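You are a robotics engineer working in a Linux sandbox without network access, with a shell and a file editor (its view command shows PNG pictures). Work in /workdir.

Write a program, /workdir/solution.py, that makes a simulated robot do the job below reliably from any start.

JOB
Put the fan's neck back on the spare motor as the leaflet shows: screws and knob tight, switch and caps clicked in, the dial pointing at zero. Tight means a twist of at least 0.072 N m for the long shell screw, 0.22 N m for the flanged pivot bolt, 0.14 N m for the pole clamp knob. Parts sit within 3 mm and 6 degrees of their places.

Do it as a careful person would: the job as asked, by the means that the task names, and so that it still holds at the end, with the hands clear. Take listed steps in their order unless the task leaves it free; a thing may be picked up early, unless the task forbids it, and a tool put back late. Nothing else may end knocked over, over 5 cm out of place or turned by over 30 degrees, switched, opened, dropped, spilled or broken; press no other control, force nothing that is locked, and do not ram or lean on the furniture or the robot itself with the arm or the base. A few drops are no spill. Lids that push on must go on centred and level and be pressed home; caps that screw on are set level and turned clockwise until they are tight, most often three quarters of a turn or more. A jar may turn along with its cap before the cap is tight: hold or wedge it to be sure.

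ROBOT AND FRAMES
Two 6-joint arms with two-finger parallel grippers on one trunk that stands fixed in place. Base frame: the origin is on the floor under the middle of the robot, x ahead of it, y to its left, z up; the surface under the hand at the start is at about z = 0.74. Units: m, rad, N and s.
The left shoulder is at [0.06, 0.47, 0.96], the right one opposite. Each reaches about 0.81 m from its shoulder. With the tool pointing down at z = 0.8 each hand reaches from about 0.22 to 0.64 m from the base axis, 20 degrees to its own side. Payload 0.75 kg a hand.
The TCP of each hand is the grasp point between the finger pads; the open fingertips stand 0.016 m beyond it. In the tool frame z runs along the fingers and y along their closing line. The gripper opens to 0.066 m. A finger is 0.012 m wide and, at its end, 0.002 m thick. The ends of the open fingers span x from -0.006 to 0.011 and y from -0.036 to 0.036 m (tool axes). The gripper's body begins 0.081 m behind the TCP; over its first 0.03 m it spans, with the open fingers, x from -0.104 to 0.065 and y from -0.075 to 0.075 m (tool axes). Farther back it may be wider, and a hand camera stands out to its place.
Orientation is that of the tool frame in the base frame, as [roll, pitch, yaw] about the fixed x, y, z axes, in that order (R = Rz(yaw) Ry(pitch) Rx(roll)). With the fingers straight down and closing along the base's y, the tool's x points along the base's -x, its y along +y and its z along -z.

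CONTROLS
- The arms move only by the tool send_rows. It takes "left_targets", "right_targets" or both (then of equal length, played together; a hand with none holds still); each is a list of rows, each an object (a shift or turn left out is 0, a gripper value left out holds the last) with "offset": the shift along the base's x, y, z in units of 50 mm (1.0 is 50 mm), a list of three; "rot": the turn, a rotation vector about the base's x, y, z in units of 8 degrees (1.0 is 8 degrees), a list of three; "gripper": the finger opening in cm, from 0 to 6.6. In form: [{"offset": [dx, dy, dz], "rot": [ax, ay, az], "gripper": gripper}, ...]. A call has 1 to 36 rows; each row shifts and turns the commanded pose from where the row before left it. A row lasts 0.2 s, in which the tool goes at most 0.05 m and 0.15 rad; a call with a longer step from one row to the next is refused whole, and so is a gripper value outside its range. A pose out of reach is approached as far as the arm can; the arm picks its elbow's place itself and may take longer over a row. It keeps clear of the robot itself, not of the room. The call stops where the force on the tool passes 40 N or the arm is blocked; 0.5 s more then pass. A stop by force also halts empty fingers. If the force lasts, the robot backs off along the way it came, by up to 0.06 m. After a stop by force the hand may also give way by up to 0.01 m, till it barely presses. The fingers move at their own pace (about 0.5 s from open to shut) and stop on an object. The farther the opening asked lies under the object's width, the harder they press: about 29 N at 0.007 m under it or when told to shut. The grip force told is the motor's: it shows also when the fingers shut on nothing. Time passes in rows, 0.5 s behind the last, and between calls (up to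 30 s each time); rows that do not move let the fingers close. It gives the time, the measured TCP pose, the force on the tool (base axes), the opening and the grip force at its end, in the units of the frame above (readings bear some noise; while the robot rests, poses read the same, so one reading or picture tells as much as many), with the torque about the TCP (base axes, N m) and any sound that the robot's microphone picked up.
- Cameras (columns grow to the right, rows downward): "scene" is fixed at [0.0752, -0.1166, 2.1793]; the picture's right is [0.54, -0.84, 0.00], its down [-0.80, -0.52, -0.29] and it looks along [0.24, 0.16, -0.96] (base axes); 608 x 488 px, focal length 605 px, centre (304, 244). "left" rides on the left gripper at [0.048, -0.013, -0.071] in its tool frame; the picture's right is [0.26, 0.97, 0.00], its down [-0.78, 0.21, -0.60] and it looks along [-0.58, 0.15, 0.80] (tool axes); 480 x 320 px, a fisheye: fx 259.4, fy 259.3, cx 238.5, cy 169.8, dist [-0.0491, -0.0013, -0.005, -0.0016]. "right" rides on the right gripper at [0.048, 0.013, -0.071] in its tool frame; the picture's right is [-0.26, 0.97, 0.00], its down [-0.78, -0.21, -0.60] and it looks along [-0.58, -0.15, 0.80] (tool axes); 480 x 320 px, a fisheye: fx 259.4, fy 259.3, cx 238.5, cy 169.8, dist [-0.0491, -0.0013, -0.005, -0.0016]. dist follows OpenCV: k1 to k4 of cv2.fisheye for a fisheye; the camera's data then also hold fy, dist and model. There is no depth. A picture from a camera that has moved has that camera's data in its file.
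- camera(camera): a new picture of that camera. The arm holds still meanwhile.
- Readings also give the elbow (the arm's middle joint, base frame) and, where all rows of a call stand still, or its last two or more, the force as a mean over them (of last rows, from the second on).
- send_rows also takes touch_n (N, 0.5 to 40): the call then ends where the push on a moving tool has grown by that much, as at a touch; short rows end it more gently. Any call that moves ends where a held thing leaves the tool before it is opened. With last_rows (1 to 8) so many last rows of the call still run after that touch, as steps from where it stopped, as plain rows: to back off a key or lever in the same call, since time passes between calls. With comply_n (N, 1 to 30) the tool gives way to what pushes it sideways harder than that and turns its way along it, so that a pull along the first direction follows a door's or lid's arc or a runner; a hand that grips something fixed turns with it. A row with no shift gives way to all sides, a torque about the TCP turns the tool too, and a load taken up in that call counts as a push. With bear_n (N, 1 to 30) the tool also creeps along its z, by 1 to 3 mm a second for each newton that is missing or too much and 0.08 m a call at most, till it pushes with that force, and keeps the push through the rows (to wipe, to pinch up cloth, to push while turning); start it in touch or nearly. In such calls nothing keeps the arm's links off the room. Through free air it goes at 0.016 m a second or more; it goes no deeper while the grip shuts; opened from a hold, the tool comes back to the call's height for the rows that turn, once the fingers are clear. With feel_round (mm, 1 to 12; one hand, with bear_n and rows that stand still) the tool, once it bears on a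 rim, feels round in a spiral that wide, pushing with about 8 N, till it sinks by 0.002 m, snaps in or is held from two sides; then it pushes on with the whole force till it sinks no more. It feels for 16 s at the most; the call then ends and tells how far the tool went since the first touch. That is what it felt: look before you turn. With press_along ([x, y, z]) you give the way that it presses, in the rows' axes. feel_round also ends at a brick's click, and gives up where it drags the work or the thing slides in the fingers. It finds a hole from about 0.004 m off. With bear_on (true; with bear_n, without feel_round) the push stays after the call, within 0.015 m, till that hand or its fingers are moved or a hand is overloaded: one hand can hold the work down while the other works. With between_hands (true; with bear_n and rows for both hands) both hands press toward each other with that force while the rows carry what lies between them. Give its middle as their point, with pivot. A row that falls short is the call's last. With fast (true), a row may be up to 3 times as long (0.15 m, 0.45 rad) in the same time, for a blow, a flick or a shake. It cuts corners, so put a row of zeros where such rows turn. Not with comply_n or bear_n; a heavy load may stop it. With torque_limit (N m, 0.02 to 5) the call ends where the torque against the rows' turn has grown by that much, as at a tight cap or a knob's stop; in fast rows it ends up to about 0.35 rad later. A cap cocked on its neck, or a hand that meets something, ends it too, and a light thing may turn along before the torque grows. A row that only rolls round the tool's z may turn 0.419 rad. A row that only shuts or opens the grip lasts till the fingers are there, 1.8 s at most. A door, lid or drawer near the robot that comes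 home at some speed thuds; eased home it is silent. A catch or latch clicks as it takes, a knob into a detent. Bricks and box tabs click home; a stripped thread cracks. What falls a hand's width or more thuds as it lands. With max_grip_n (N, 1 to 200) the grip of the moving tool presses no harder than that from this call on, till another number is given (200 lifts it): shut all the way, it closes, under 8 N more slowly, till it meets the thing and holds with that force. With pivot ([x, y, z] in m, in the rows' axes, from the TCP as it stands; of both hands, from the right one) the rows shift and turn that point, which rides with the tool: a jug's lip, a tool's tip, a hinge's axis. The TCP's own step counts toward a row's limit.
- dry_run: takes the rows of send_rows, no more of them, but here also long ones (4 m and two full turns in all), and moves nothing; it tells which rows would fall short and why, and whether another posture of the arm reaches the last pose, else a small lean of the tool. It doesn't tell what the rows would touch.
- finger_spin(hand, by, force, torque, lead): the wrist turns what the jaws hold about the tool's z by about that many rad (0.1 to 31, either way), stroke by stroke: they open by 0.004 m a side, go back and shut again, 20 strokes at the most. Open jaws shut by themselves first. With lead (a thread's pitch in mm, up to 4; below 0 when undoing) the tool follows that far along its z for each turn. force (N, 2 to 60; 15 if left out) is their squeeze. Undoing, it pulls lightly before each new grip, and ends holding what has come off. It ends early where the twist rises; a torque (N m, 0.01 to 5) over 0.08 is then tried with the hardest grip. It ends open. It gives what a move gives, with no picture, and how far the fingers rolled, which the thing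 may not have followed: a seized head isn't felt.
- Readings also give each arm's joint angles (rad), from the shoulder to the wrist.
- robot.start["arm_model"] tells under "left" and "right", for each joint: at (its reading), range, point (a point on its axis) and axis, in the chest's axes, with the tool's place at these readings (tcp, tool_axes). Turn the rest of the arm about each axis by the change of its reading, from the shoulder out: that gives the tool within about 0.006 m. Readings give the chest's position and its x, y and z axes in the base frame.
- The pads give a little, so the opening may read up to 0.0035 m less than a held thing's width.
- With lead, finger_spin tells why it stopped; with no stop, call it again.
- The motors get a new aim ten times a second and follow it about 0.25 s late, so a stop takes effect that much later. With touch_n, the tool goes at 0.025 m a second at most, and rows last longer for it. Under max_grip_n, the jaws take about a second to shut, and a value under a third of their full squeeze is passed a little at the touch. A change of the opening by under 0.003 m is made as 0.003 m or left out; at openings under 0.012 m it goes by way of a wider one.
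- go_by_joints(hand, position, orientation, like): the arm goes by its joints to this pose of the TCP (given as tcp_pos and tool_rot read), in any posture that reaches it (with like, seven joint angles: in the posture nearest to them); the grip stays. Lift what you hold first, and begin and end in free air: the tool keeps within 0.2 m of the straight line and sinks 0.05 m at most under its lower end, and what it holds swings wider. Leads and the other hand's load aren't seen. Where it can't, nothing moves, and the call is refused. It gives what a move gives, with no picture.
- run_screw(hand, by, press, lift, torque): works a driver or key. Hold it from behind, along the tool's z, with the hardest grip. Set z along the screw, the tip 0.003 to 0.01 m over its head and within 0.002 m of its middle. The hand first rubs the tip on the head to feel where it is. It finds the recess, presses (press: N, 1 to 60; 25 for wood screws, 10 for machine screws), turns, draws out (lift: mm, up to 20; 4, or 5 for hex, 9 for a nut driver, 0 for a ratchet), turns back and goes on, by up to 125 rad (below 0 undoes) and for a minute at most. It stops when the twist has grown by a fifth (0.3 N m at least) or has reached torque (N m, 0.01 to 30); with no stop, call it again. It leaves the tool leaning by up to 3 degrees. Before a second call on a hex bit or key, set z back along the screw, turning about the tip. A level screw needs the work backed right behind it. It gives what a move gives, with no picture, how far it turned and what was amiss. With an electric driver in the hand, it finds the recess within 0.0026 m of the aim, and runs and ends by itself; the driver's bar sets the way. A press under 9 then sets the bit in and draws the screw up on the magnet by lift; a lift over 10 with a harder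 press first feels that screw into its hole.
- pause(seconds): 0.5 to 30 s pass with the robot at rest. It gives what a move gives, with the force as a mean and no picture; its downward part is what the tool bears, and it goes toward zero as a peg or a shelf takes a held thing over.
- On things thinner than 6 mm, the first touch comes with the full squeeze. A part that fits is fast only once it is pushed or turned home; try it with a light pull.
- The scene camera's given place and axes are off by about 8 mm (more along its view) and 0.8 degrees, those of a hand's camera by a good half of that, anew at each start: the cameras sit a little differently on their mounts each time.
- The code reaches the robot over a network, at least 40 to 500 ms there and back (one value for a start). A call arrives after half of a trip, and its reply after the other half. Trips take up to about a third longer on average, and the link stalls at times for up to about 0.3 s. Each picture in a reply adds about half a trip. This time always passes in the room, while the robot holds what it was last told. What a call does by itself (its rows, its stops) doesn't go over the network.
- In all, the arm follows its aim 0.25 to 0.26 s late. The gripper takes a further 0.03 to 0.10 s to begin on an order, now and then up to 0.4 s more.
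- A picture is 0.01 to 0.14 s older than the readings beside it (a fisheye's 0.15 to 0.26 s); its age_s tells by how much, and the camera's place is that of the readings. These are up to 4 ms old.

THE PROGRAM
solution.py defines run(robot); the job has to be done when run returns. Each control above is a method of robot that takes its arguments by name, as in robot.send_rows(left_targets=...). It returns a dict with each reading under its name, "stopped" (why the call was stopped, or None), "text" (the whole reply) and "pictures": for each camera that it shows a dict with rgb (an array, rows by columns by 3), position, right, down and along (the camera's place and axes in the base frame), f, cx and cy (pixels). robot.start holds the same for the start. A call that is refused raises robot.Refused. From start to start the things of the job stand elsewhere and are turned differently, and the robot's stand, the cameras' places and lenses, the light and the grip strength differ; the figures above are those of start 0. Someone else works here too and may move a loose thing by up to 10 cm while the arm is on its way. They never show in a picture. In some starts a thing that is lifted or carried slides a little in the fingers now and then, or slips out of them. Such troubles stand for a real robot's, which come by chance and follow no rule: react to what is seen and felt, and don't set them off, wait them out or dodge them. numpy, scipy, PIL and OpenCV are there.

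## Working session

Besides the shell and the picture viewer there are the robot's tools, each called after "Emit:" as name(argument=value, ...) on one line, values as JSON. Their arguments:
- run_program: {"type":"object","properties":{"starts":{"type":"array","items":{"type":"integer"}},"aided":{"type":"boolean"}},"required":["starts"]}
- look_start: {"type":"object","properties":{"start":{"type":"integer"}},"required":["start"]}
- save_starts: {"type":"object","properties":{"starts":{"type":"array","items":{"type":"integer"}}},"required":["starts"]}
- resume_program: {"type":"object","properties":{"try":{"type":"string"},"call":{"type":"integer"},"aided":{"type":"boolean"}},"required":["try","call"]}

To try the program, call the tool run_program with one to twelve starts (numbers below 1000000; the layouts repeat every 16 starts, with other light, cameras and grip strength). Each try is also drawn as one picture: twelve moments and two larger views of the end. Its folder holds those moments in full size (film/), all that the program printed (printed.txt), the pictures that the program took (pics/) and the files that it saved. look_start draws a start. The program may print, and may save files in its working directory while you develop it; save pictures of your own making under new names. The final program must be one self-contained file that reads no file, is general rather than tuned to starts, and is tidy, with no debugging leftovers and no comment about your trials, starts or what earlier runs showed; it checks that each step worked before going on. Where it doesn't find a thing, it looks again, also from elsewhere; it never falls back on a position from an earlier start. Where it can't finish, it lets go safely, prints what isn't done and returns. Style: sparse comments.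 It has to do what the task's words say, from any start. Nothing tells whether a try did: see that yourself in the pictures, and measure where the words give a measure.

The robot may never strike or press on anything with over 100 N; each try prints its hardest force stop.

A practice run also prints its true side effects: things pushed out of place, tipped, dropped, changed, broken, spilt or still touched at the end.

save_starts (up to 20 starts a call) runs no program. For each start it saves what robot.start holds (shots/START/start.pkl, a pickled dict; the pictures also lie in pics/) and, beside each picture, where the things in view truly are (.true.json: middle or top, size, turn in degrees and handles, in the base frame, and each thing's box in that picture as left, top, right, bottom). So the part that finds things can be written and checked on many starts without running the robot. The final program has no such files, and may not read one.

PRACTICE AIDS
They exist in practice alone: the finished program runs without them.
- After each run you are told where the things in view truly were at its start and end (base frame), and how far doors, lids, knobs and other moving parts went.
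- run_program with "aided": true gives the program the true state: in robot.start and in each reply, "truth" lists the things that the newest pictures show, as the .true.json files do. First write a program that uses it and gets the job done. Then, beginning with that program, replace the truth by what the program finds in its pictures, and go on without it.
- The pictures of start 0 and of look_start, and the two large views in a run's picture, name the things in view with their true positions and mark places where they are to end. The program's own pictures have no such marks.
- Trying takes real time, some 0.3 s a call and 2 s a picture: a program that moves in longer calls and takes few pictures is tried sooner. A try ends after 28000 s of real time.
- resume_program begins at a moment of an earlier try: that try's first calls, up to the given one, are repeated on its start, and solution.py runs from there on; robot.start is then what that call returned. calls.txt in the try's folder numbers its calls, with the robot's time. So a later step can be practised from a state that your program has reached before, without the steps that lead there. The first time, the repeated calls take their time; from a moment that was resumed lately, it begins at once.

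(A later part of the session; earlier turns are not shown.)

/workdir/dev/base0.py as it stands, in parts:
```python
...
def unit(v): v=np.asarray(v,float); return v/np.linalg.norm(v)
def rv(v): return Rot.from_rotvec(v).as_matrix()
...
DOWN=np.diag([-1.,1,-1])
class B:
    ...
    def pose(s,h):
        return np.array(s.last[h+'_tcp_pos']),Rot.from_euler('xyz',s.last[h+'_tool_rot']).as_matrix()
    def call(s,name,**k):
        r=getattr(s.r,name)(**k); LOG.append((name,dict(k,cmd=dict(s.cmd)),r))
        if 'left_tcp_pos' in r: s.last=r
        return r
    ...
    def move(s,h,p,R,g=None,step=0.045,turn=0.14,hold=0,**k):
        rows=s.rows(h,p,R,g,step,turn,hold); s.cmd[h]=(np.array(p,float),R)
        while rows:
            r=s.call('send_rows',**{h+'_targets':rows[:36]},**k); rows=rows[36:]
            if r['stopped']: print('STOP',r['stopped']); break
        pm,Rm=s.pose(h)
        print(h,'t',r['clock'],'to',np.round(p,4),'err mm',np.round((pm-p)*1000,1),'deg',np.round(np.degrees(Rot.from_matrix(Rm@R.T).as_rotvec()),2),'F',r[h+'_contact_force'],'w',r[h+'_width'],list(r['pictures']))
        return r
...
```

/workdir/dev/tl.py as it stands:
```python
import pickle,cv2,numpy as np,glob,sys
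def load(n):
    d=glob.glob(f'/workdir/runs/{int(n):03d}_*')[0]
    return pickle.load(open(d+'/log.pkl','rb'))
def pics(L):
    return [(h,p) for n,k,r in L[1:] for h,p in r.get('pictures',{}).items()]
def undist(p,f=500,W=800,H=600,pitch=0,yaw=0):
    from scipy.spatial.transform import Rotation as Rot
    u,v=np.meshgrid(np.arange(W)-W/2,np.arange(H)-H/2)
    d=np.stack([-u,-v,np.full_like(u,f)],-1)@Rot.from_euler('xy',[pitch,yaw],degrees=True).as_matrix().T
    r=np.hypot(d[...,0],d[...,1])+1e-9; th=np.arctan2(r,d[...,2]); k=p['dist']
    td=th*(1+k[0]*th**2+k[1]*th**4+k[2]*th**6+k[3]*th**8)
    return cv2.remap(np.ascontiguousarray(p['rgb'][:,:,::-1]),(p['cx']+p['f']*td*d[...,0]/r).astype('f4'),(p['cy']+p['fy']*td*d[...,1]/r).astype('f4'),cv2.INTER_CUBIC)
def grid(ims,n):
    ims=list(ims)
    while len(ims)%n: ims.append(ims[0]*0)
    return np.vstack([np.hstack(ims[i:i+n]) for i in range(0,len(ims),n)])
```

View /workdir/v/a.png

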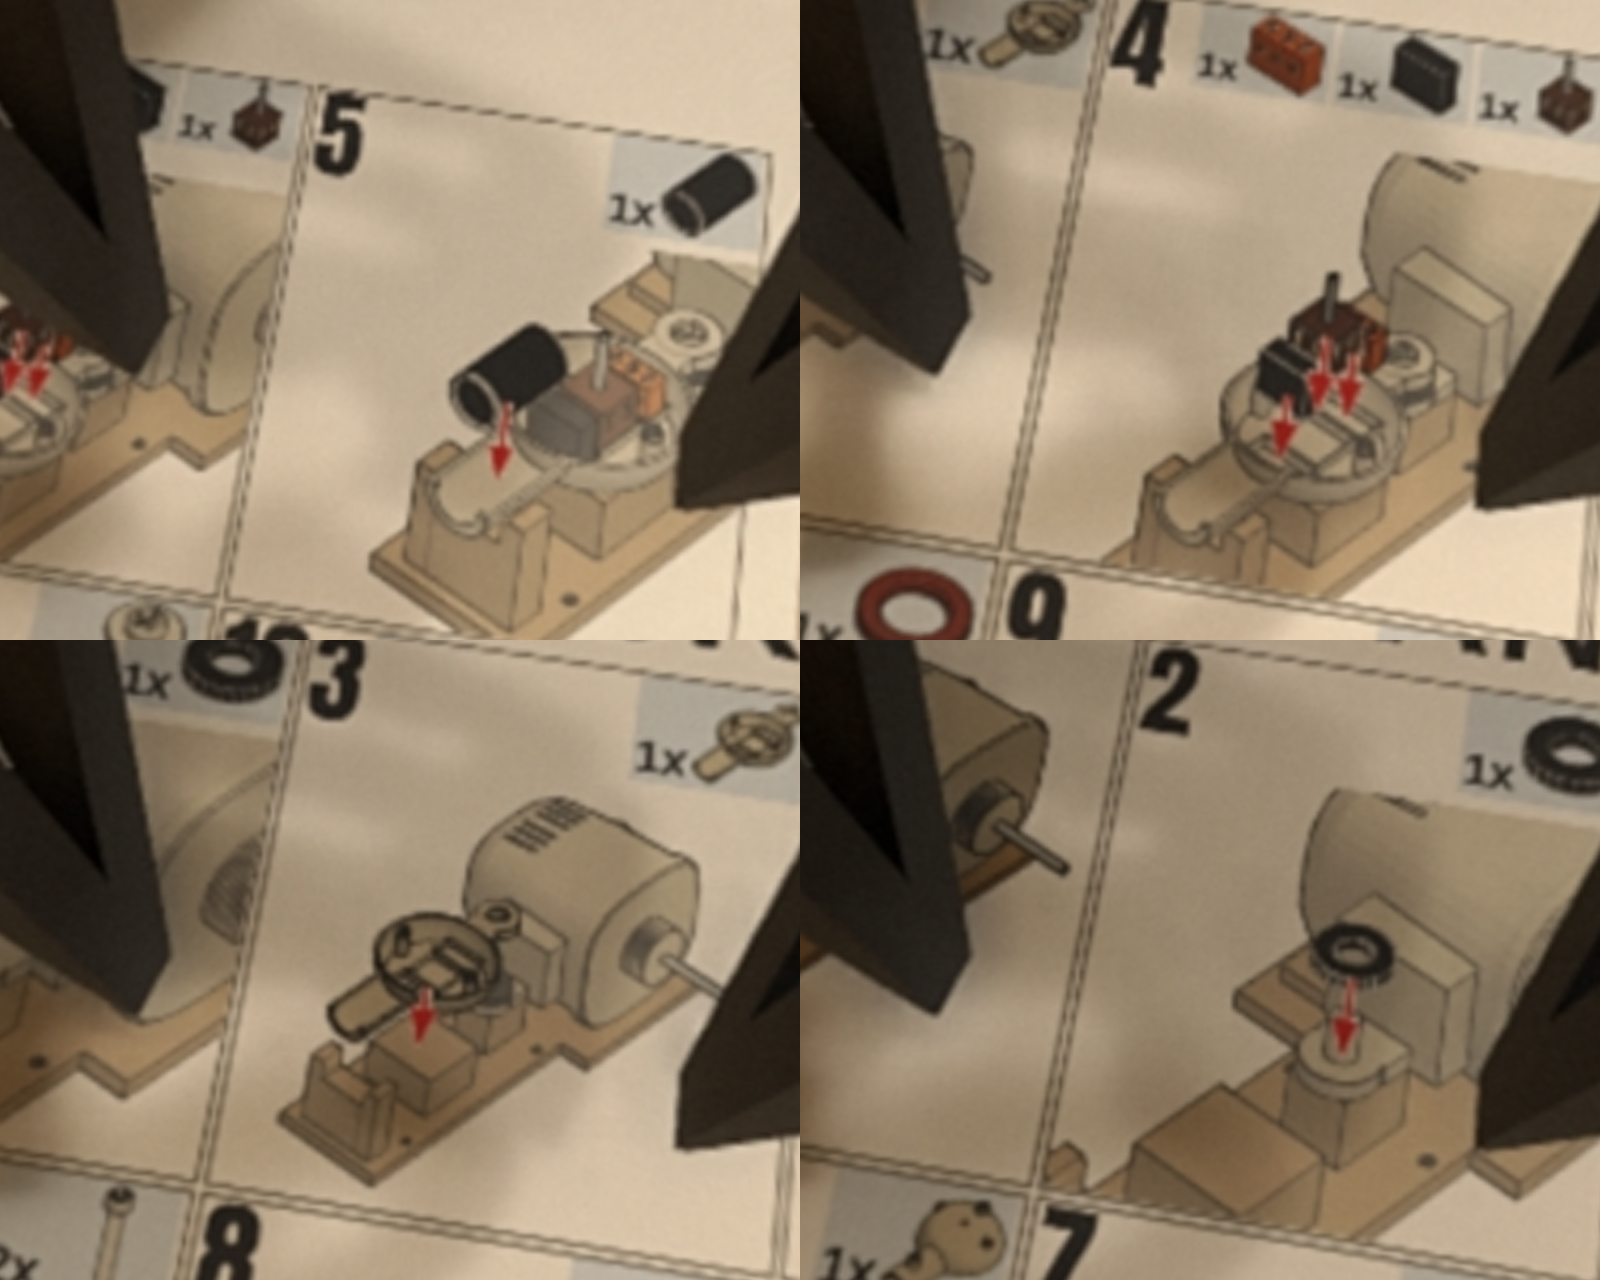

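View /workdir/v/b.png

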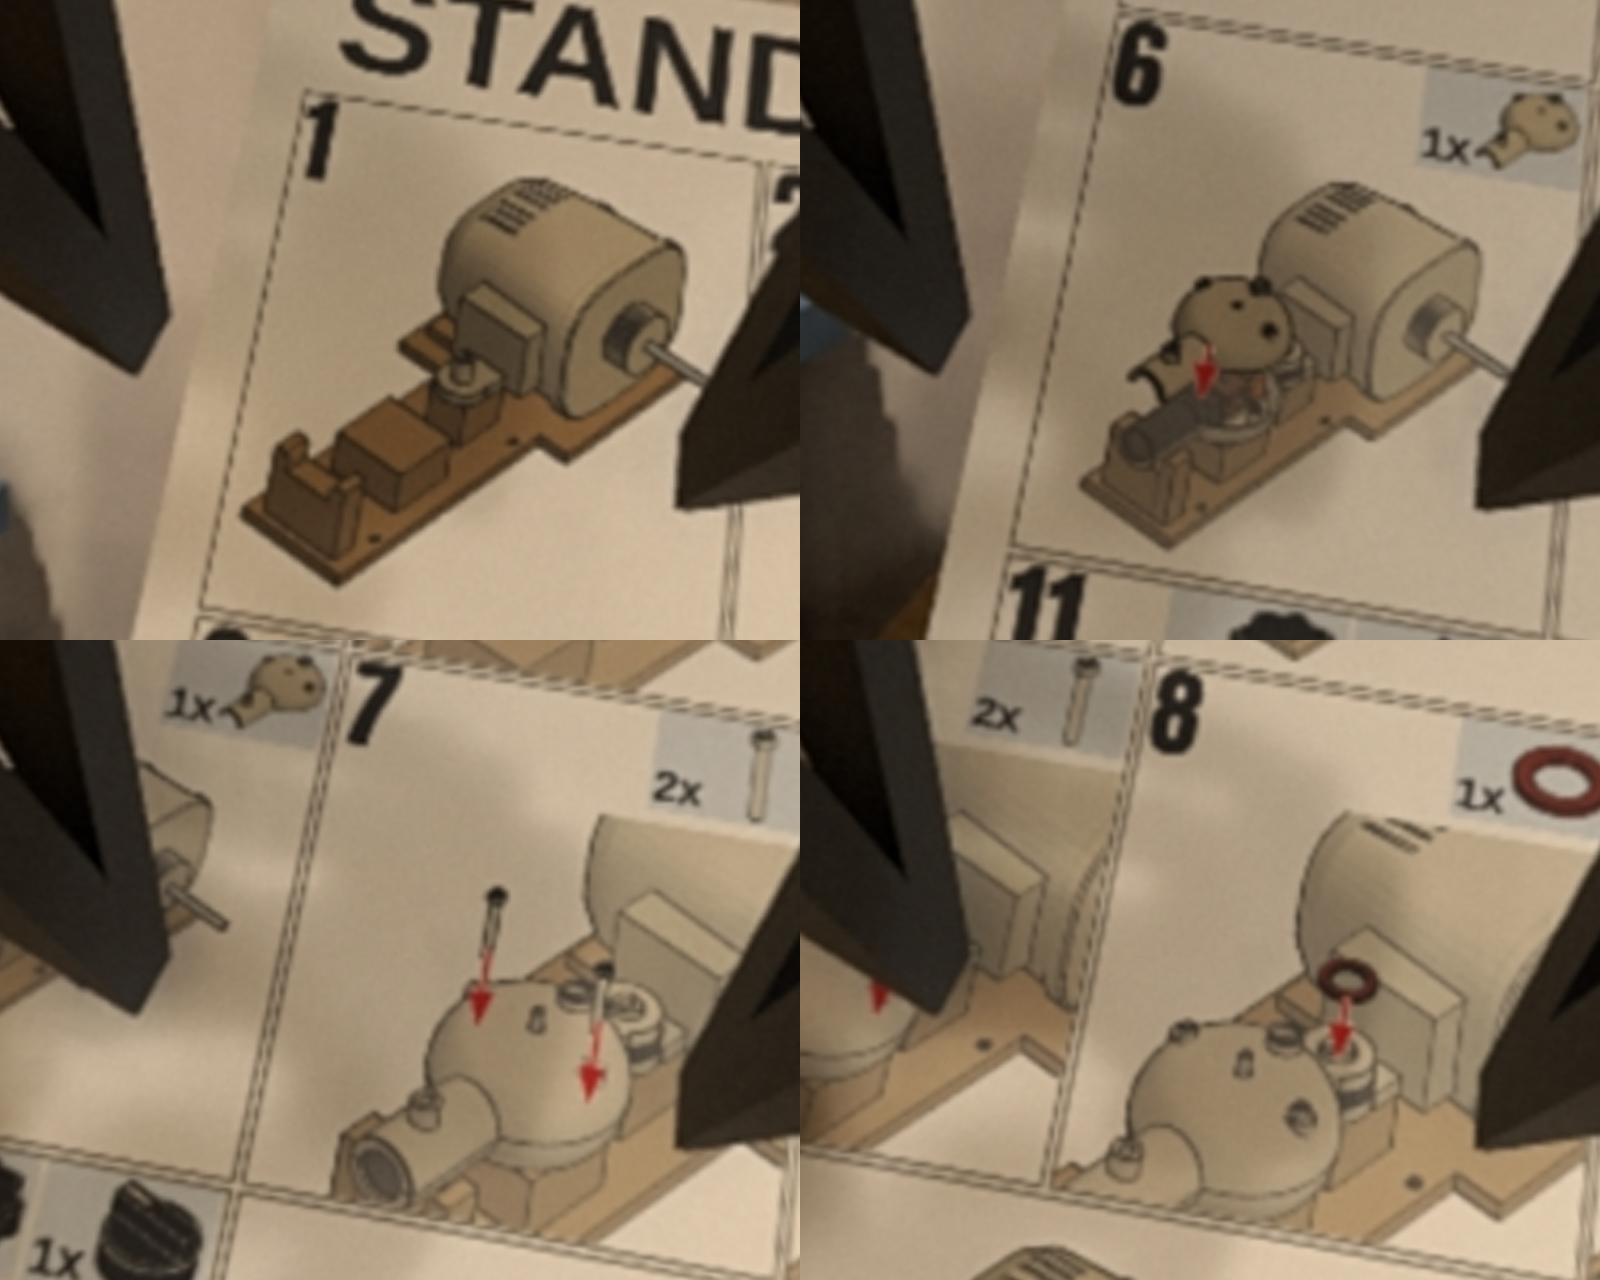

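View /workdir/v/c.png

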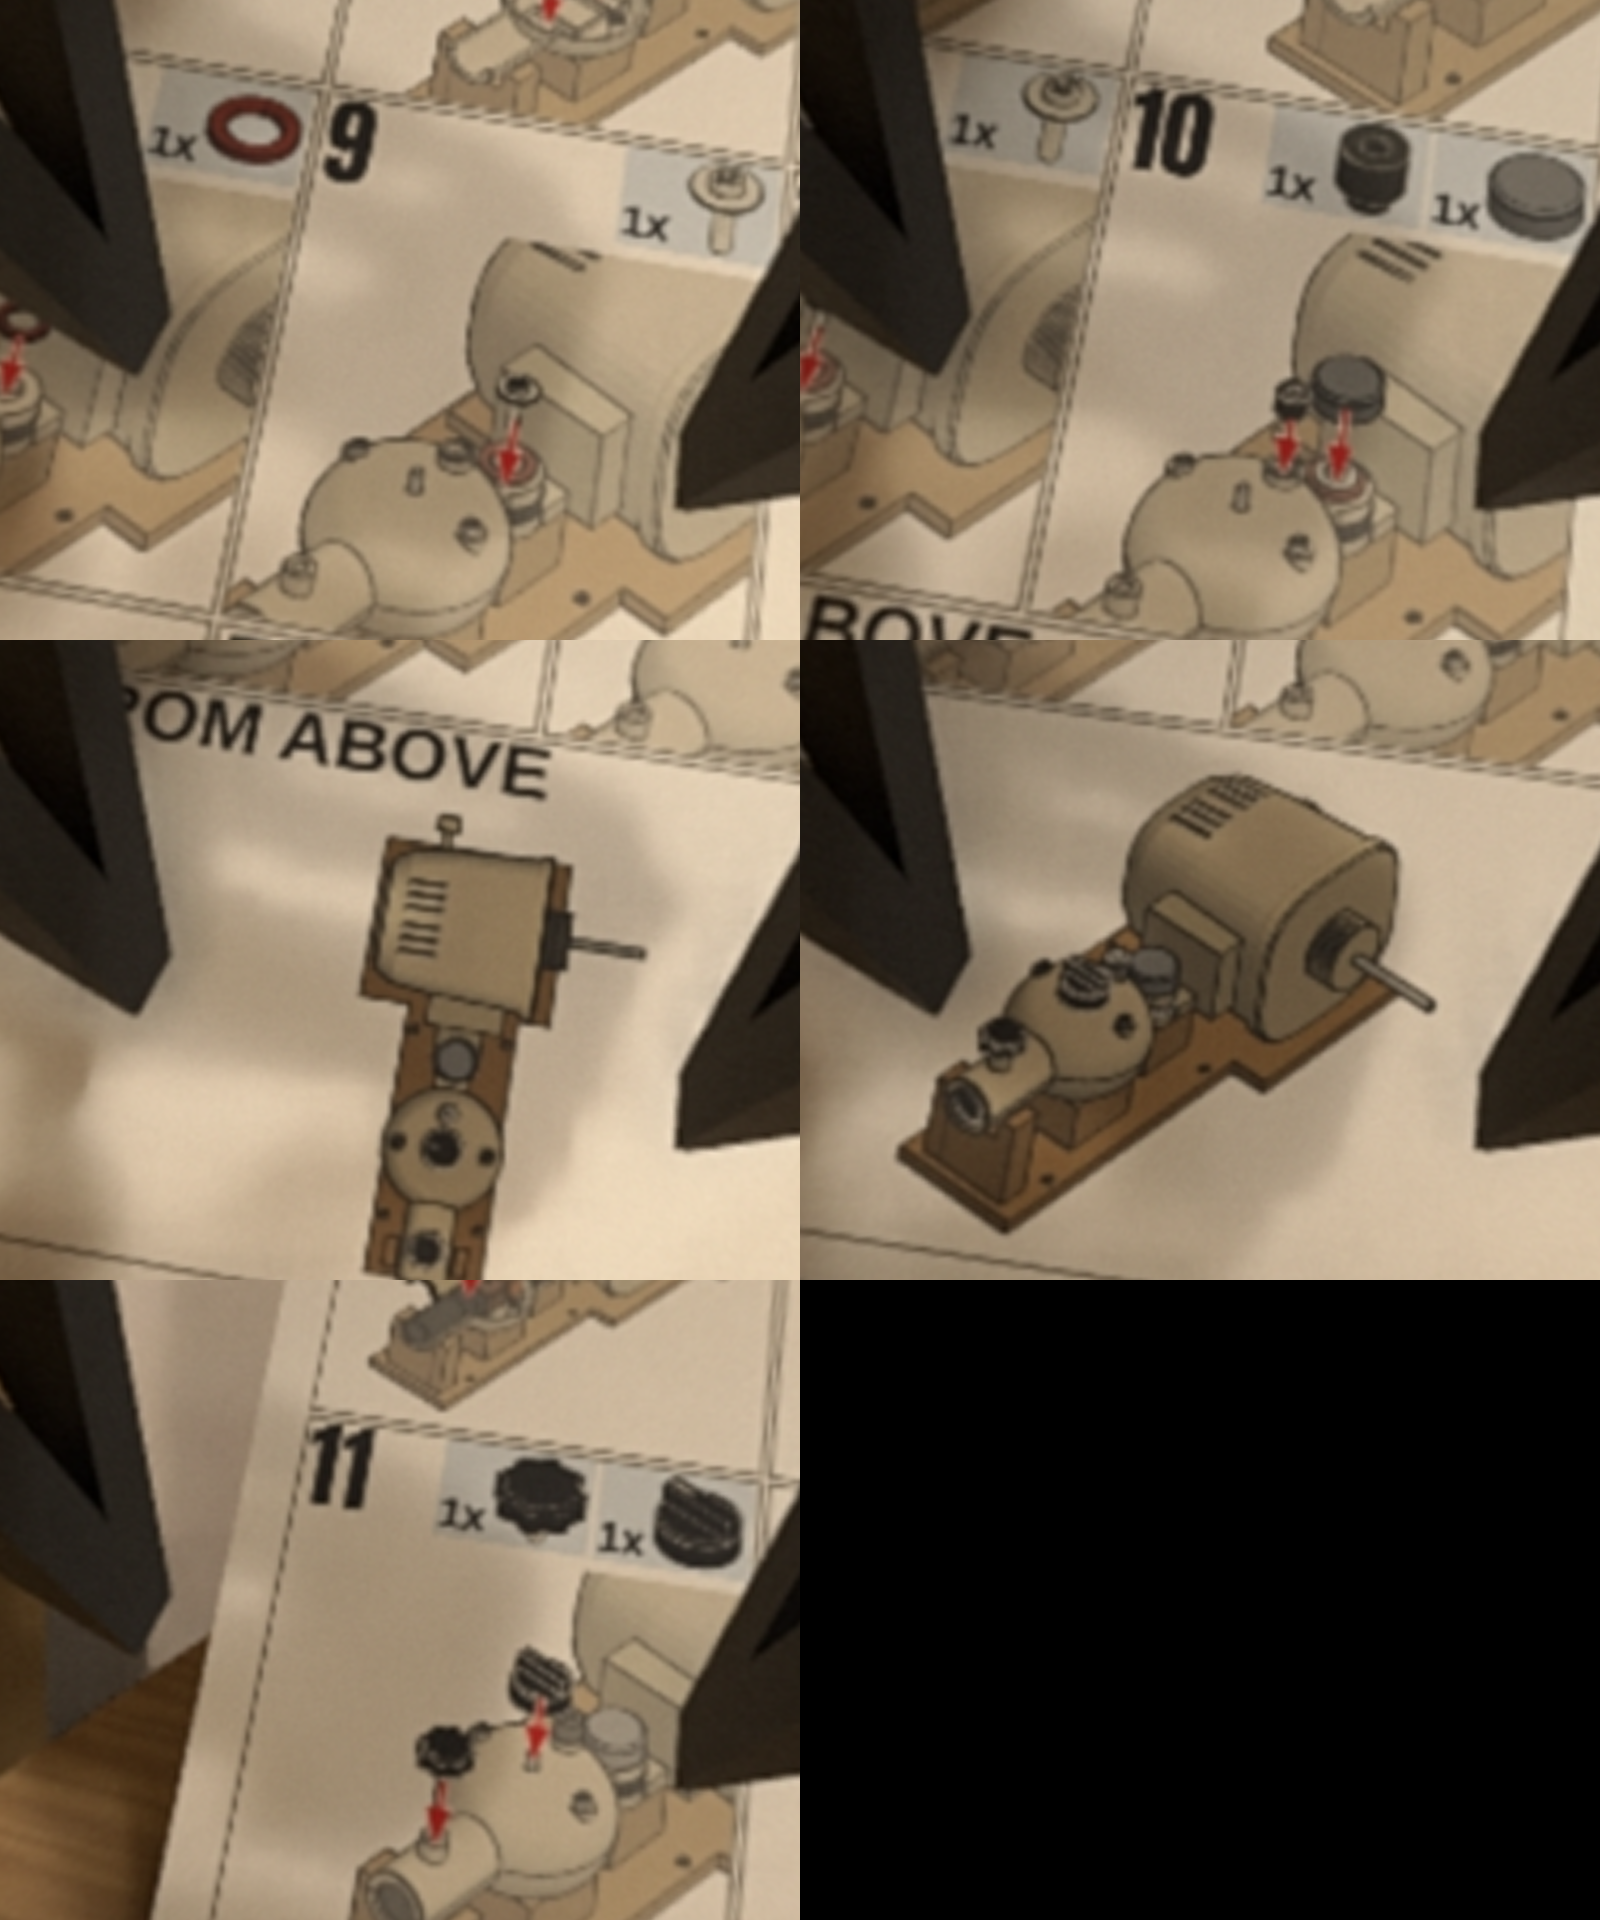

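```bash
cd /workdir
cat > dev/kin0.py <<'EOF'
class Kin:
    def __init__(s,m):
        idx=[0,1,3,4,5,6]
        s.at=np.array(m['at'])[idx]; s.pt=np.array(m['point'])[idx]+[0,0,0.96]; s.ax=np.array([unit(a) for a in np.array(m['axis'])[idx]])
        s.p=np.array(m['tcp'])+[0,0,0.96]; s.R=Rot.from_matrix(np.array(m['tool_axes']).T).as_matrix(); s.rng=np.array(m['range'])[idx]
    def fk(s,q,jac=False):
        R=np.eye(3); t=np.zeros(3); A=[];P=[]
        for i in range(6):
            A.append(R@s.ax[i]); P.append(R@s.pt[i]+t)
            Ri=rv(s.ax[i]*(q[i]-s.at[i])); t=t+R@(s.pt[i]-Ri@s.pt[i]); R=R@Ri
        p=R@s.p+t
        if jac: return p,R@s.R,np.vstack([np.cross(A,p-np.array(P)).T,np.array(A).T])
        return p,R@s.R
    def ik(s,p,R,q):
        q=np.array(q,float)
        for _ in range(60):
            a,b,J=s.fk(q,True); e=np.r_[p-a,Rot.from_matrix(R@b.T).as_rotvec()]
            if np.abs(e).max()<1e-7: break
            d=np.linalg.solve(J.T@J+1e-6*np.eye(6),J.T@e); q+=d*min(1,0.3/np.abs(d).max())
        return q
def joints(r,h): return np.array(r[h+'_joint angles'])[[0,1,3,4,5,6]]
def rpose(r,h): return np.array(r[h+'_tcp_pos']),Rot.from_euler('xyz',r[h+'_tool_rot']).as_matrix()
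EOF
cat > dev/e2.py <<'EOF'
def main(b):
    for h,p0 in (('right',[0.45,0.0,1.0]),):
        b.move('left',[0.35,0.45,1.0],DOWN)
        K=Kin(b.r.start['arm_model'][h])
        b.move(h,p0,DOWN)
        q0=K.ik(*b.cmd[h],joints(b.last,h))
        t0=time.time()
        def go(dq,**k):
            r=b.move(h,*K.fk(q0+dq),**k)
        for a in [0.05,0.052,0.054,0.056,0.058,0.06,0.05,0.04,0.035,0.03,0.025,0.02,0.018,0.016,0.014,0.0,-0.05,0,0.05,0,-0.05,-0.049,-0.051,-0.052,-0.053]:
            go(a*np.array([1,-1,-1,1,1,1]))
            if a in(0.06,0.0): b.call('pause',seconds=1); b.call('pause',seconds=3)
        print('real',time.time()-t0)
        rng=np.random.default_rng(0)
        for p in ([0.45,0.0,1.0],[0.3,-0.25,0.85],[0.3,0.0,0.85],[0.42,0.14,0.9]):
            b.move(h,p,DOWN); q0=K.ik(*b.cmd[h],joints(b.last,h))
            for i in range(14): go(rng.uniform(-0.04,0.04,6))
        print('real',time.time()-t0)
EOF
cat dev/base0.py dev/kin0.py dev/e2.py > solution.py
```

```text
(no output)
```

Emit:
run_program(starts=[0,16])

```text
start 0: the program ran to its end; ended at 102 s after 95 calls; force stops 0; side effects: none; picture: runs/004_start0/film.png
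truly, at the start (base frame, m): toothed tilt ring middle [0.458, -0.153, 0.744], turned -11.0 degrees; lower neck shell middle [0.422, 0.265, 0.757], turned -178.0 degrees; black capacitor middle [0.443, -0.033, 0.755], turned 148.0 degrees; orange terminal block middle [0.651, -0.176, 0.752], turned 129.0 degrees; black pole sleeve middle [0.282, 0.139, 0.756], turned 0.0 degrees; upper neck shell middle [0.369, 0.482, 0.758], turned 23.0 degrees; red fibre washer middle [0.306, -0.096, 0.742], turned -71.0 degrees; rotary speed switch middle [0.507, 0.049, 0.754], turned -71.0 degrees; flanged pivot bolt middle [0.441, 0.069, 0.747], turned 49.0 degrees; grey pivot cap middle [0.361, -0.178, 0.747], turned -90.0 degrees; pointer dial middle [0.364, -0.094, 0.751], turned -29.0 degrees; rubber cord bush middle [0.26, -0.222, 0.749], turned -77.0 degrees; pole clamp knob middle [0.555, -0.134, 0.769], turned -90.0 degrees; yellow cross screwdriver middle [0.519, -0.225, 0.848], turned 83.0 degrees
truly, at the end (base frame, m): toothed tilt ring middle [0.458, -0.153, 0.744], turned -11.0 degrees; lower neck shell middle [0.422, 0.265, 0.757], turned -178.0 degrees; black capacitor middle [0.443, -0.033, 0.755], turned 148.0 degrees; orange terminal block middle [0.651, -0.176, 0.752], turned 129.0 degrees; black pole sleeve middle [0.282, 0.139, 0.756], turned 0.0 degrees; upper neck shell middle [0.369, 0.482, 0.758], turned 23.0 degrees; red fibre washer middle [0.306, -0.096, 0.742], turned -71.0 degrees; rotary speed switch middle [0.507, 0.049, 0.754], turned -71.0 degrees; long shell screw middle [0.555, -0.042, 0.766], turned -90.0 degrees; long shell screw middle [0.555, -0.07, 0.766], turned -90.0 degrees; flanged pivot bolt middle [0.441, 0.069, 0.747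], turned 49.0 degrees; grey pivot cap middle [0.361, -0.178, 0.747], turned -90.0 degrees; pointer dial middle [0.364, -0.094, 0.751], turned -29.0 degrees; rubber cord bush middle [0.26, -0.222, 0.749], turned -77.0 degrees; pole clamp knob middle [0.555, -0.134, 0.769], turned -90.0 degrees; yellow cross screwdriver middle [0.519, -0.225, 0.848], turned 83.0 degrees
51.7  26.8] deg [ 0.08 -0.53 -0.19] F [2.2, 4.7, 0.9] w 0.066 []
right t 84.4 to [ 0.3117 -0.0119  0.8597] err mm [-42.9 -57.1  15.7] deg [-1.59  0.74 -0.38] F [3.8, 5.4, -5.1] w 0.066 []
right t 85.3 to [ 2.924e-01 -1.000e-04  8.529e-01] err mm [-44.8 -56.1  22.6] deg [-0.55  0.09  0.21] F [-2.8, -7.0, -1.1] w 0.066 []
right t 86.1 to [ 0.3143 -0.      0.8537] err mm [-44.1 -58.   27. ] deg [-0.56 -0.33  0.04] F [-4.8, -9.1, 1.4] w 0.066 []
right t 86.9 to [ 0.304  -0.0212  0.8244] err mm [-40.9 -51.6  29.8] deg [ 0.74 -0.45 -0.32] F [0.8, 0.8, 3.3] w 0.066 []
right t 87.9 to [0.2933 0.0127 0.8424] err mm [-44.4 -55.9  24.2] deg [-0.86  0.08 -0.  ] F [-3.4, -6.5, 0.1] w 0.066 []
right t 89.6 to [0.42 0.14 0.9 ] err mm [-83.4 -91.7   5.1] deg [0.21 0.17 0.26] F [-1.2, -4.8, 1.1] w 0.066 []
right t 91.1 to [0.3381 0.045  0.8649] err mm [-82.5 -92.1  -0.3] deg [-0.67  0.56  0.31] F [5.9, 14.1, -3.3] w 0.066 []
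right t 91.9 to [0.3497 0.0351 0.8573] err mm [-81.2 -91.7   6. ] deg [0.05 0.23 0.3 ] F [3.9, 5.9, -0.4] w 0.066 []
right t 92.7 to [0.3728 0.0358 0.8807] err mm [-81.2 -95.   -3.3] deg [-0.89  0.99  0.23] F [5.1, 10.0, -3.4] w 0.066 []
right t 93.5 to [0.3469 0.0458 0.8696] err mm [-80.1 -93.5   7.6] deg [ 0.09 -0.51  0.57] F [-1.2, -1.7, 0.2] w 0.066 []
right t 94.3 to [0.3376 0.0476 0.8701] err mm [-77.9 -94.8   7.3] deg [-0.05 -0.1  -0.06] F [-1.8, -5.0, 0.0] w 0.066 []
right t 95.1 to [0.3407 0.0511 0.8702] err mm [-80.3 -95.1   7.1] deg [-0.02  0.51  0.39] F [-2.0, -2.1, 1.6] w 0.066 []
right t 95.9 to [0.3662 0.0428 0.8997] err mm [-81.4 -94.5  -5.1] deg [-1.35  0.91  0.21] F [0.5, 1.4, -6.3] w 0.066 []
right t 96.7 to [0.3591 0.0437 0.8826] err mm [-79.5 -91.7  11.3] deg [ 0.18 -0.38  0.6 ] F [-1.7, -1.9, 3.4] w 0.066 []
right t 97.5 to [0.3439 0.0555 0.8847] err mm [-80.2 -92.9   8.8] deg [0.22 0.09 0.75] F [1.2, 2.1, 2.6] w 0.066 []
right t 98.3 to [0.36   0.0373 0.851 ] err mm [-80.4 -91.4  11.6] deg [ 0.83 -0.13  0.19] F [0.6, 1.2, 3.4] w 0.066 []
right t 99.0 to [0.3538 0.0403 0.8786] err mm [-82.3 -94.3  -7. ] deg [-1.35  1.02  0.37] F [1.0, 2.5, -6.8] w 0.066 []
right t 99.9 to [0.3687 0.0249 0.8593] err mm [-77.1 -91.9  10.6] deg [ 0.45 -0.47  0.17] F [0.9, 2.0, 4.0] w 0.066 []
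right t 100.8 to [0.3543 0.0533 0.8938] err mm [-80.9 -95.8  -7.3] deg [-1.69  0.9   0.41] F [2.0, 3.3, -5.0] w 0.066 []
right t 101.6 to [0.3529 0.0539 0.892 ] err mm [-80. -94.  -4.] deg [-0.88  0.98  0.61] F [2.9, 6.8, -3.6] w 0.066 []
real 46.03480315208435

start 16: the program ran to its end; ended at 103 s after 95 calls; force stops 0; side effects: none; picture: runs/004_start16/film.png
truly, at the start (base frame, m): toothed tilt ring middle [0.457, -0.153, 0.744], turned -11.0 degrees; lower neck shell middle [0.422, 0.265, 0.757], turned -178.0 degrees; black capacitor middle [0.443, -0.033, 0.755], turned 148.0 degrees; orange terminal block middle [0.651, -0.177, 0.752], turned 129.0 degrees; black pole sleeve middle [0.282, 0.139, 0.756], turned 0.0 degrees; upper neck shell middle [0.369, 0.482, 0.758], turned 23.0 degrees; red fibre washer middle [0.305, -0.096, 0.742], turned -71.0 degrees; rotary speed switch middle [0.507, 0.049, 0.754], turned -71.0 degrees; flanged pivot bolt middle [0.441, 0.069, 0.747], turned 49.0 degrees; grey pivot cap middle [0.361, -0.179, 0.747], turned -90.0 degrees; pointer dial middle [0.364, -0.094, 0.751], turned -29.0 degrees; rubber cord bush middle [0.26, -0.222, 0.749], turned -77.0 degrees; pole clamp knob middle [0.555, -0.134, 0.769], turned -90.0 degrees; yellow cross screwdriver middle [0.519, -0.225, 0.848], turned 83.0 degrees
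truly, at the end (base frame, m): toothed tilt ring middle [0.457, -0.153, 0.744], turned -11.0 degrees; lower neck shell middle [0.422, 0.265, 0.757], turned -178.0 degrees; black capacitor middle [0.443, -0.033, 0.755], turned 148.0 degrees; orange terminal block middle [0.651, -0.177, 0.752], turned 129.0 degrees; black pole sleeve middle [0.282, 0.139, 0.756], turned 0.0 degrees; upper neck shell middle [0.369, 0.482, 0.758], turned 23.0 degrees; red fibre washer middle [0.305, -0.096, 0.742], turned -71.0 degrees; rotary speed switch middle [0.507, 0.049, 0.754], turned -71.0 degrees; long shell screw middle [0.555, -0.042, 0.766], turned -90.0 degrees; long shell screw middle [0.555, -0.07, 0.766], turned -90.0 degrees; flanged pivot bolt middle [0.441, 0.069, 0.747], turned 49.0 degrees; grey pivot cap middle [0.361, -0.179, 0.747], turned -90.0 degrees; pointer dial middle [0.364, -0.094, 0.751], turned -29.0 degrees; rubber cord bush middle [0.26, -0.222, 0.749], turned -77.0 degrees; pole clamp knob middle [0.555, -0.134, 0.769], turned -90.0 degrees; yellow cross screwdriver middle [0.519, -0.225, 0.848], turned 83.0 degrees
g [-0.1  -0.37  0.05] F [1.9, 5.1, 0.1] w 0.066 []
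right t 85.5 to [ 0.3117 -0.0119  0.8597] err mm [-44.9 -56.7  17.5] deg [-1.54  0.33 -0.1 ] F [4.2, 7.6, -4.8] w 0.066 []
right t 86.3 to [ 2.924e-01 -1.000e-04  8.529e-01] err mm [-45.6 -58.1  24.2] deg [-0.78  0.32 -0.02] F [-1.3, -4.7, -1.5] w 0.066 []
right t 87.2 to [ 0.3143 -0.      0.8537] err mm [-43.8 -57.9  28. ] deg [-0.68 -0.38  0.15] F [-3.7, -9.5, 1.6] w 0.066 []
right t 88.1 to [ 0.304  -0.0212  0.8244] err mm [-42.3 -52.9  32.1] deg [ 0.84 -0.68 -0.26] F [0.3, -1.1, 3.5] w 0.066 []
right t 88.9 to [0.2933 0.0127 0.8424] err mm [-44.7 -57.9  25.7] deg [-0.92 -0.21  0.05] F [-4.2, -9.7, 0.6] w 0.066 []
right t 90.6 to [0.42 0.14 0.9 ] err mm [-82.3 -92.7   6.7] deg [0.09 0.4  0.32] F [-3.5, -5.9, 1.3] w 0.066 []
right t 92.2 to [0.3386 0.0458 0.865 ] err mm [-81.  -94.2  -0.6] deg [-0.9   0.66  0.16] F [7.2, 13.9, -2.7] w 0.066 []
right t 93.1 to [0.3503 0.0361 0.8574] err mm [-82.2 -95.2   2. ] deg [-0.37  0.66  0.46] F [5.1, 9.8, -2.3] w 0.066 []
right t 93.9 to [0.3733 0.0365 0.8808] err mm [-83.1 -98.   -3.3] deg [-1.19  1.15  0.18] F [4.2, 8.0, -4.1] w 0.066 []
right t 94.7 to [0.3472 0.0463 0.8697] err mm [-80.8 -95.7   8.3] deg [ 0.21 -0.17  0.59] F [-1.4, -2.0, 0.8] w 0.066 []
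right t 95.5 to [0.3383 0.0487 0.8703] err mm [-80.3 -97.1   7.8] deg [-0.1   0.08  0.14] F [-4.6, -9.8, -0.7] w 0.066 []
right t 96.3 to [0.3413 0.0521 0.8703] err mm [-82.1 -97.6   8.3] deg [-0.36  0.62  0.08] F [-4.7, -10.8, 0.7] w 0.066 []
right t 97.2 to [0.3665 0.0435 0.8999] err mm [-83.2 -97.3  -3.6] deg [-0.94  1.02  0.07] F [1.3, 1.9, -6.2] w 0.066 []
right t 98.0 to [0.3594 0.0441 0.8827] err mm [-81.9 -93.8  12.6] deg [ 0.42 -0.55  0.41] F [0.4, 0.1, 5.1] w 0.066 []
right t 98.8 to [0.3441 0.0559 0.8847] err mm [-83.2 -96.9   8.6] deg [-0.12  0.26  0.6 ] F [-4.8, -10.8, 1.3] w 0.066 []
right t 99.6 to [0.3607 0.0384 0.8512] err mm [-81.4 -93.6  13.6] deg [0.54 0.26 0.15] F [1.5, 1.9, 4.2] w 0.066 []
right t 100.5 to [0.3543 0.0412 0.8787] err mm [-83.8 -96.9  -3.7] deg [-1.07  1.08  0.32] F [1.4, 2.3, -7.1] w 0.066 []
right t 101.4 to [0.3693 0.0257 0.8594] err mm [-79.4 -92.5  13.7] deg [ 0.74 -0.24  0.27] F [-0.1, -2.3, 2.9] w 0.066 []
right t 102.4 to [0.3546 0.0538 0.8938] err mm [-83.5 -98.3  -4.1] deg [-1.74  0.9   0.49] F [1.2, 3.5, -5.3] w 0.066 []
right t 103.2 to [0.3533 0.0547 0.8921] err mm [-82.9 -96.8  -1.8] deg [-0.88  1.08  0.69] F [3.2, 4.5, -4.8] w 0.066 []
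real 47.421119928359985
```

```bash
cd /workdir; head -45 runs/004_start0/printed.txt | cut -c1-150; cd dev; python3 -c "
from tl import *
L=load(4)
for i in (2,3): print(L[i][2]['text'][-900:])
"
```

```text
left t 2.2 to [0.35 0.45 1.  ] err mm [-0.6 -0.5  3.9] deg [-0.61  0.29  0.26] F [9.8, 0.5, 3.0] w 0.066 []
right t 4.0 to [0.45 0.   1.  ] err mm [-40.1 -53.5  24.5] deg [-0.32  0.11  0.09] F [-5.8, -6.0, -0.2] w 0.066 []
right t 5.3 to [ 0.3856 -0.0197  1.0235] err mm [-38.8 -49.6  15.2] deg [-0.74  0.39  0.41] F [12.1, 14.8, 5.4] w 0.066 []
right t 6.1 to [ 0.3842 -0.0191  1.0252] err mm [-38.2 -51.   13.5] deg [-1.01  0.43  0.07] F [12.4, 15.9, 3.6] w 0.066 []
right t 6.9 to [ 0.3828 -0.0186  1.0269] err mm [-39.4 -51.4  12.4] deg [-1.39  0.58  0.02] F [1.0, 1.1, -5.3] w 0.066 []
right t 7.7 to [ 0.3814 -0.0181  1.0285] err mm [-39.2 -51.7  11.9] deg [-1.6   0.67 -0.04] F [1.7, 1.3, -6.1] w 0.066 []
right t 8.5 to [ 0.3799 -0.0175  1.0302] err mm [-39.6 -51.5  12.8] deg [-1.36  0.77 -0.1 ] F [6.6, 7.1, -1.3] w 0.066 []
right t 9.3 to [ 0.3785 -0.017   1.0318] err mm [-39.3 -51.8  12. ] deg [-1.51  0.75 -0.15] F [2.6, 2.7, -5.7] w 0.066 []
right t 15.3 to [ 0.3856 -0.0197  1.0235] err mm [-42.1 -49.9  22. ] deg [-0.17  0.35  0.11] F [8.1, 11.1, 5.7] w 0.066 []
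right t 16.1 to [ 0.3927 -0.0225  1.0152] err mm [-43.  -51.8  27.2] deg [-0.03 -0.02 -0.19] F [2.8, 3.7, 5.7] w 0.066 []
right t 16.9 to [ 0.3962 -0.0241  1.011 ] err mm [-43.5 -51.7  27.6] deg [ 0.18  0.07 -0.01] F [-7.3, -8.9, -4.2] w 0.066 []
right t 17.9 to [ 0.3997 -0.0256  1.0068] err mm [-41.7 -52.8  29.3] deg [ 0.34 -0.06  0.12] F [-3.0, -5.1, 0.4] w 0.066 []
right t 18.7 to [ 0.4031 -0.0273  1.0026] err mm [-43.6 -51.3  30.2] deg [ 0.44 -0.14  0.24] F [-0.1, 1.2, 4.1] w 0.066 []
right t 19.5 to [ 0.4066 -0.029   0.9984] err mm [-43.4 -51.9  30.6] deg [ 0.25 -0.28  0.13] F [0.6, 1.5, 4.7] w 0.066 []
right t 20.3 to [ 0.4079 -0.0296  0.9967] err mm [-43.6 -51.2  31.1] deg [ 0.41 -0.27  0.06] F [0.1, 1.2, 4.0] w 0.066 []
right t 21.1 to [ 0.4093 -0.0303  0.995 ] err mm [-43.2 -51.6  30.1] deg [ 0.45 -0.31  0.05] F [0.2, 0.7, 4.4] w 0.066 []
right t 21.9 to [ 0.4106 -0.0311  0.9933] err mm [-42.6 -51.6  30. ] deg [ 0.49 -0.18  0.09] F [-0.2, 0.1, 3.9] w 0.066 []
right t 22.7 to [ 0.4199 -0.0362  0.9815] err mm [-42.4 -51.5  30.5] deg [ 0.32 -0.23 -0.21] F [0.5, 0.8, 4.7] w 0.066 []
right t 28.9 to [ 0.4511 -0.058   0.9391] err mm [-42.9 -54.2  30.3] deg [ 0.56 -0.17 -0.13] F [0.5, 0.9, 4.3] w 0.066 []
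right t 29.9 to [ 0.4199 -0.0362  0.9815] err mm [-42.3 -52.4  11.9] deg [-1.53  0.8   0.39] F [1.9, 1.9, -4.6] w 0.066 []
right t 36.1 to [ 0.3856 -0.0197  1.0235] err mm [-40.  -51.8  12. ] deg [-1.49  0.73  0.02] F [2.2, 2.9, -5.0] w 0.066 []
right t 37.1 to [ 0.4199 -0.0362  0.9815] err mm [-42.9 -52.2  29.6] deg [ 0.32 -0.11  0.03] F [1.1, 0.4, 4.6] w 0.066 []
right t 43.3 to [ 0.4511 -0.058   0.9391] err mm [-41.  -51.9  31.1] deg [ 0.56 -0.05 -0.13] F [0.6, 0.4, 4.0] w 0.066 []
right t 44.1 to [ 0.4505 -0.0576  0.9399] err mm [-40.9 -52.3  29. ] deg [ 0.31 -0.05  0.03] F [-3.0, -2.8, 2.6] w 0.066 []
right t 44.9 to [ 0.4517 -0.0585  0.9382] err mm [-42.3 -51.6  29.1] deg [ 0.47 -0.05  0.05] F [-3.3, -3.4, 1.8] w 0.066 []
right t 45.7 to [ 0.4523 -0.059   0.9374] err mm [-42.9 -51.1  29.7] deg [ 0.43 -0.11  0.06] F [1.2, 2.1, 3.9] w 0.066 []
right t 46.6 to [ 0.4529 -0.0595  0.9365] err mm [-43.9 -51.1  28.6] deg [0.46 0.01 0.19] F [-0.8, 1.4, 3.0] w 0.066 []
real 20.87783455848694
right t 47.8 to [0.45 0.   1.  ] err mm [-40.7 -52.4  26.1] deg [-0.09 -0.34  0.09] F [-7.1, -7.8, -1.4] w 0.066 []
right t 48.9 to [ 0.4193 -0.0387  1.0022] err mm [-39.2 -50.6  16.4] deg [-0.8   1.06  0.18] F [13.2, 16.7, 4.3] w 0.066 []
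right t 49.9 to [ 0.4078 -0.0332  0.9704] err mm [-39.  -51.7  29.7] deg [ 0.4  -0.78 -0.13] F [0.4, -0.3, 2.5] w 0.066 []
right t 50.7 to [ 0.4057 -0.0361  0.9972] err mm [-41.7 -50.7  10.3] deg [-1.19  1.38  0.36] F [2.8, 3.6, -6.0] w 0.066 []
right t 51.5 to [ 0.4314 -0.0454  0.9957] err mm [-41.  -53.4  12.9] deg [-1.37  1.08  0.3 ] F [5.4, 4.6, -1.4] w 0.066 []
right t 52.3 to [ 0.4056 -0.0342  0.9757] err mm [-40.9 -52.1  26.7] deg [ 0.2  -0.56  0.07] F [1.5, 3.4, 3.9] w 0.066 []
right t 53.1 to [ 0.412  -0.0273  0.9948] err mm [-43.1 -53.8  12.8] deg [-1.74  1.37 -0.21] F [1.3, 1.3, -4.5] w 0.066 []
right t 53.9 to [ 0.4189 -0.0418  0.9543] err mm [-42.2 -50.1  31. ] deg [ 0.52 -0.34  0.39] F [0.0, 0.0, 3.5] w 0.066 []
right t 54.7 to [ 0.415  -0.0262  0.9914] err mm [-40.6 -54.1  10.8] deg [-1.71  1.07  0.05] F [5.3, 6.6, -1.6] w 0.066 []
right t 55.8 to [ 0.4315 -0.0573  0.9604] err mm [-41.9 -50.9  30.7] deg [ 0.98 -0.46  0.1 ] F [-0.3, 0.2, 2.1] w 0.066 []
right t 56.8 to [ 0.4245 -0.0353  0.9985] err mm [-41.8 -53.2  10.6] deg [-1.77  1.28  0.07] F [4.9, 4.8, -2.5] w 0.066 []
right t 57.6 to [ 0.4257 -0.0342  1.0046] err mm [-41.1 -52.9  10.3] deg [-1.46  1.47  0.35] F [4.1, 2.9, -3.4] w 0.066 []
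right t 58.5 to [ 0.4343 -0.0494  0.9646] err mm [-41.6 -49.5  31.2] deg [ 0.27 -0.5   0.44] F [-0.7, 0.6, 2.9] w 0.066 []
right t 59.4 to [ 0.4218 -0.04    0.961 ] err mm [-40.  -51.   29.5] deg [ 0.3  -0.32 -0.11] F [1.8, 1.3, 3.3] w 0.066 []
right t 60.2 to [ 0.4024 -0.0259  0.9774] err mm [-41.4 -49.5  12. ] deg [-1.21  0.72  0.18] F [4.7, 5.7, -4.0] w 0.066 []
right t 62.3 to [ 0.3  -0.25  0.85] err mm [-42.2 -52.9  28.5] deg [-0.32  0.34 -0.02] F [7.1, 7.0, -2.7] w 0.066 []
right t 63.1 to [ 0.2961 -0.2498  0.8402] err mm [-40.4 -51.9  32.5] deg [ 0.32 -0.53  0.12] F [0.3, 0.5, 5.1] w 0.066 []
: 4.0
left_tcp_pos: [0.3492, 0.4494, 1.0036]
left_tool_rot: [-3.129, -0.005, -3.137]
left_contact_force: [9.6, -1.1, 3.1]
left_ft_torque: [0.15, 0.29, -0.02]
left_width: 0.066
left_finger_force: 0.1
left_joint angles: [0.063, -0.204, 0.0, 1.986, 0.012, 1.365, 0.065]
left_elbow: [0.0571, 0.47, 1.266]
right_tcp_pos: [0.4099, -0.0535, 1.0245]
right_tool_rot: [-3.136, -0.002, -3.14]
right_contact_force: [-5.8, -6.0, -0.2]
right_ft_torque: [0.18, -0.23, 0.0]
right_width: 0.066
right_finger_force: 0.1
right_joint angles: [0.873, 0.895, 0.0, 0.253, -0.002, 1.998, 0.869]
right_elbow: [0.2341, -0.262, 1.1011]
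right hand out of reach, approached as far as the arm can: row 5 (row 5: the arm is stretched; short by 0.027 m and 0.0 rad)
right joints allow a turn about the tool's z of: [2.094, -3.84]
chest position: [0.0001, -0.0001, 0.96]
chest axes: [[1.0, 0.0, 0.0], [0.0, 1.0, 0.0], [0.0, 0.0, 1.0]]
clock: 5.3
left_tcp_pos: [0.3491, 0.4494, 1.0035]
left_tool_rot: [-3.129, -0.005, -3.137]
left_contact_force: [9.8, -1.1, 2.2]
left_ft_torque: [0.17, 0.27, -0.02]
left_width: 0.066
left_finger_force: 0.1
left_joint angles: [0.063, -0.204, 0.0, 1.986, 0.012, 1.365, 0.065]
left_elbow: [0.0571, 0.47, 1.266]
right_tcp_pos: [0.3468, -0.0693, 1.0387]
right_tool_rot: [3.087, -0.013, -3.114]
right_contact_force: [12.1, 14.8, 5.4]
right_ft_torque: [-0.22, 0.03, 0.0]
right_width: 0.066
right_finger_force: 0.1
right_joint angles: [0.932, 0.466, 0.0, 0.981, 0.044, 1.662, 0.909]
right_elbow: [0.172, -0.319, 1.201]
right joints allow a turn about the tool's z of: [2.094, -3.84]
chest position: [0.0001, -0.0001, 0.96]
chest axes: [[1.0, 0.0, 0.0], [0.0, 1.0, 0.0], [0.0, 0.0, 1.0]]
```

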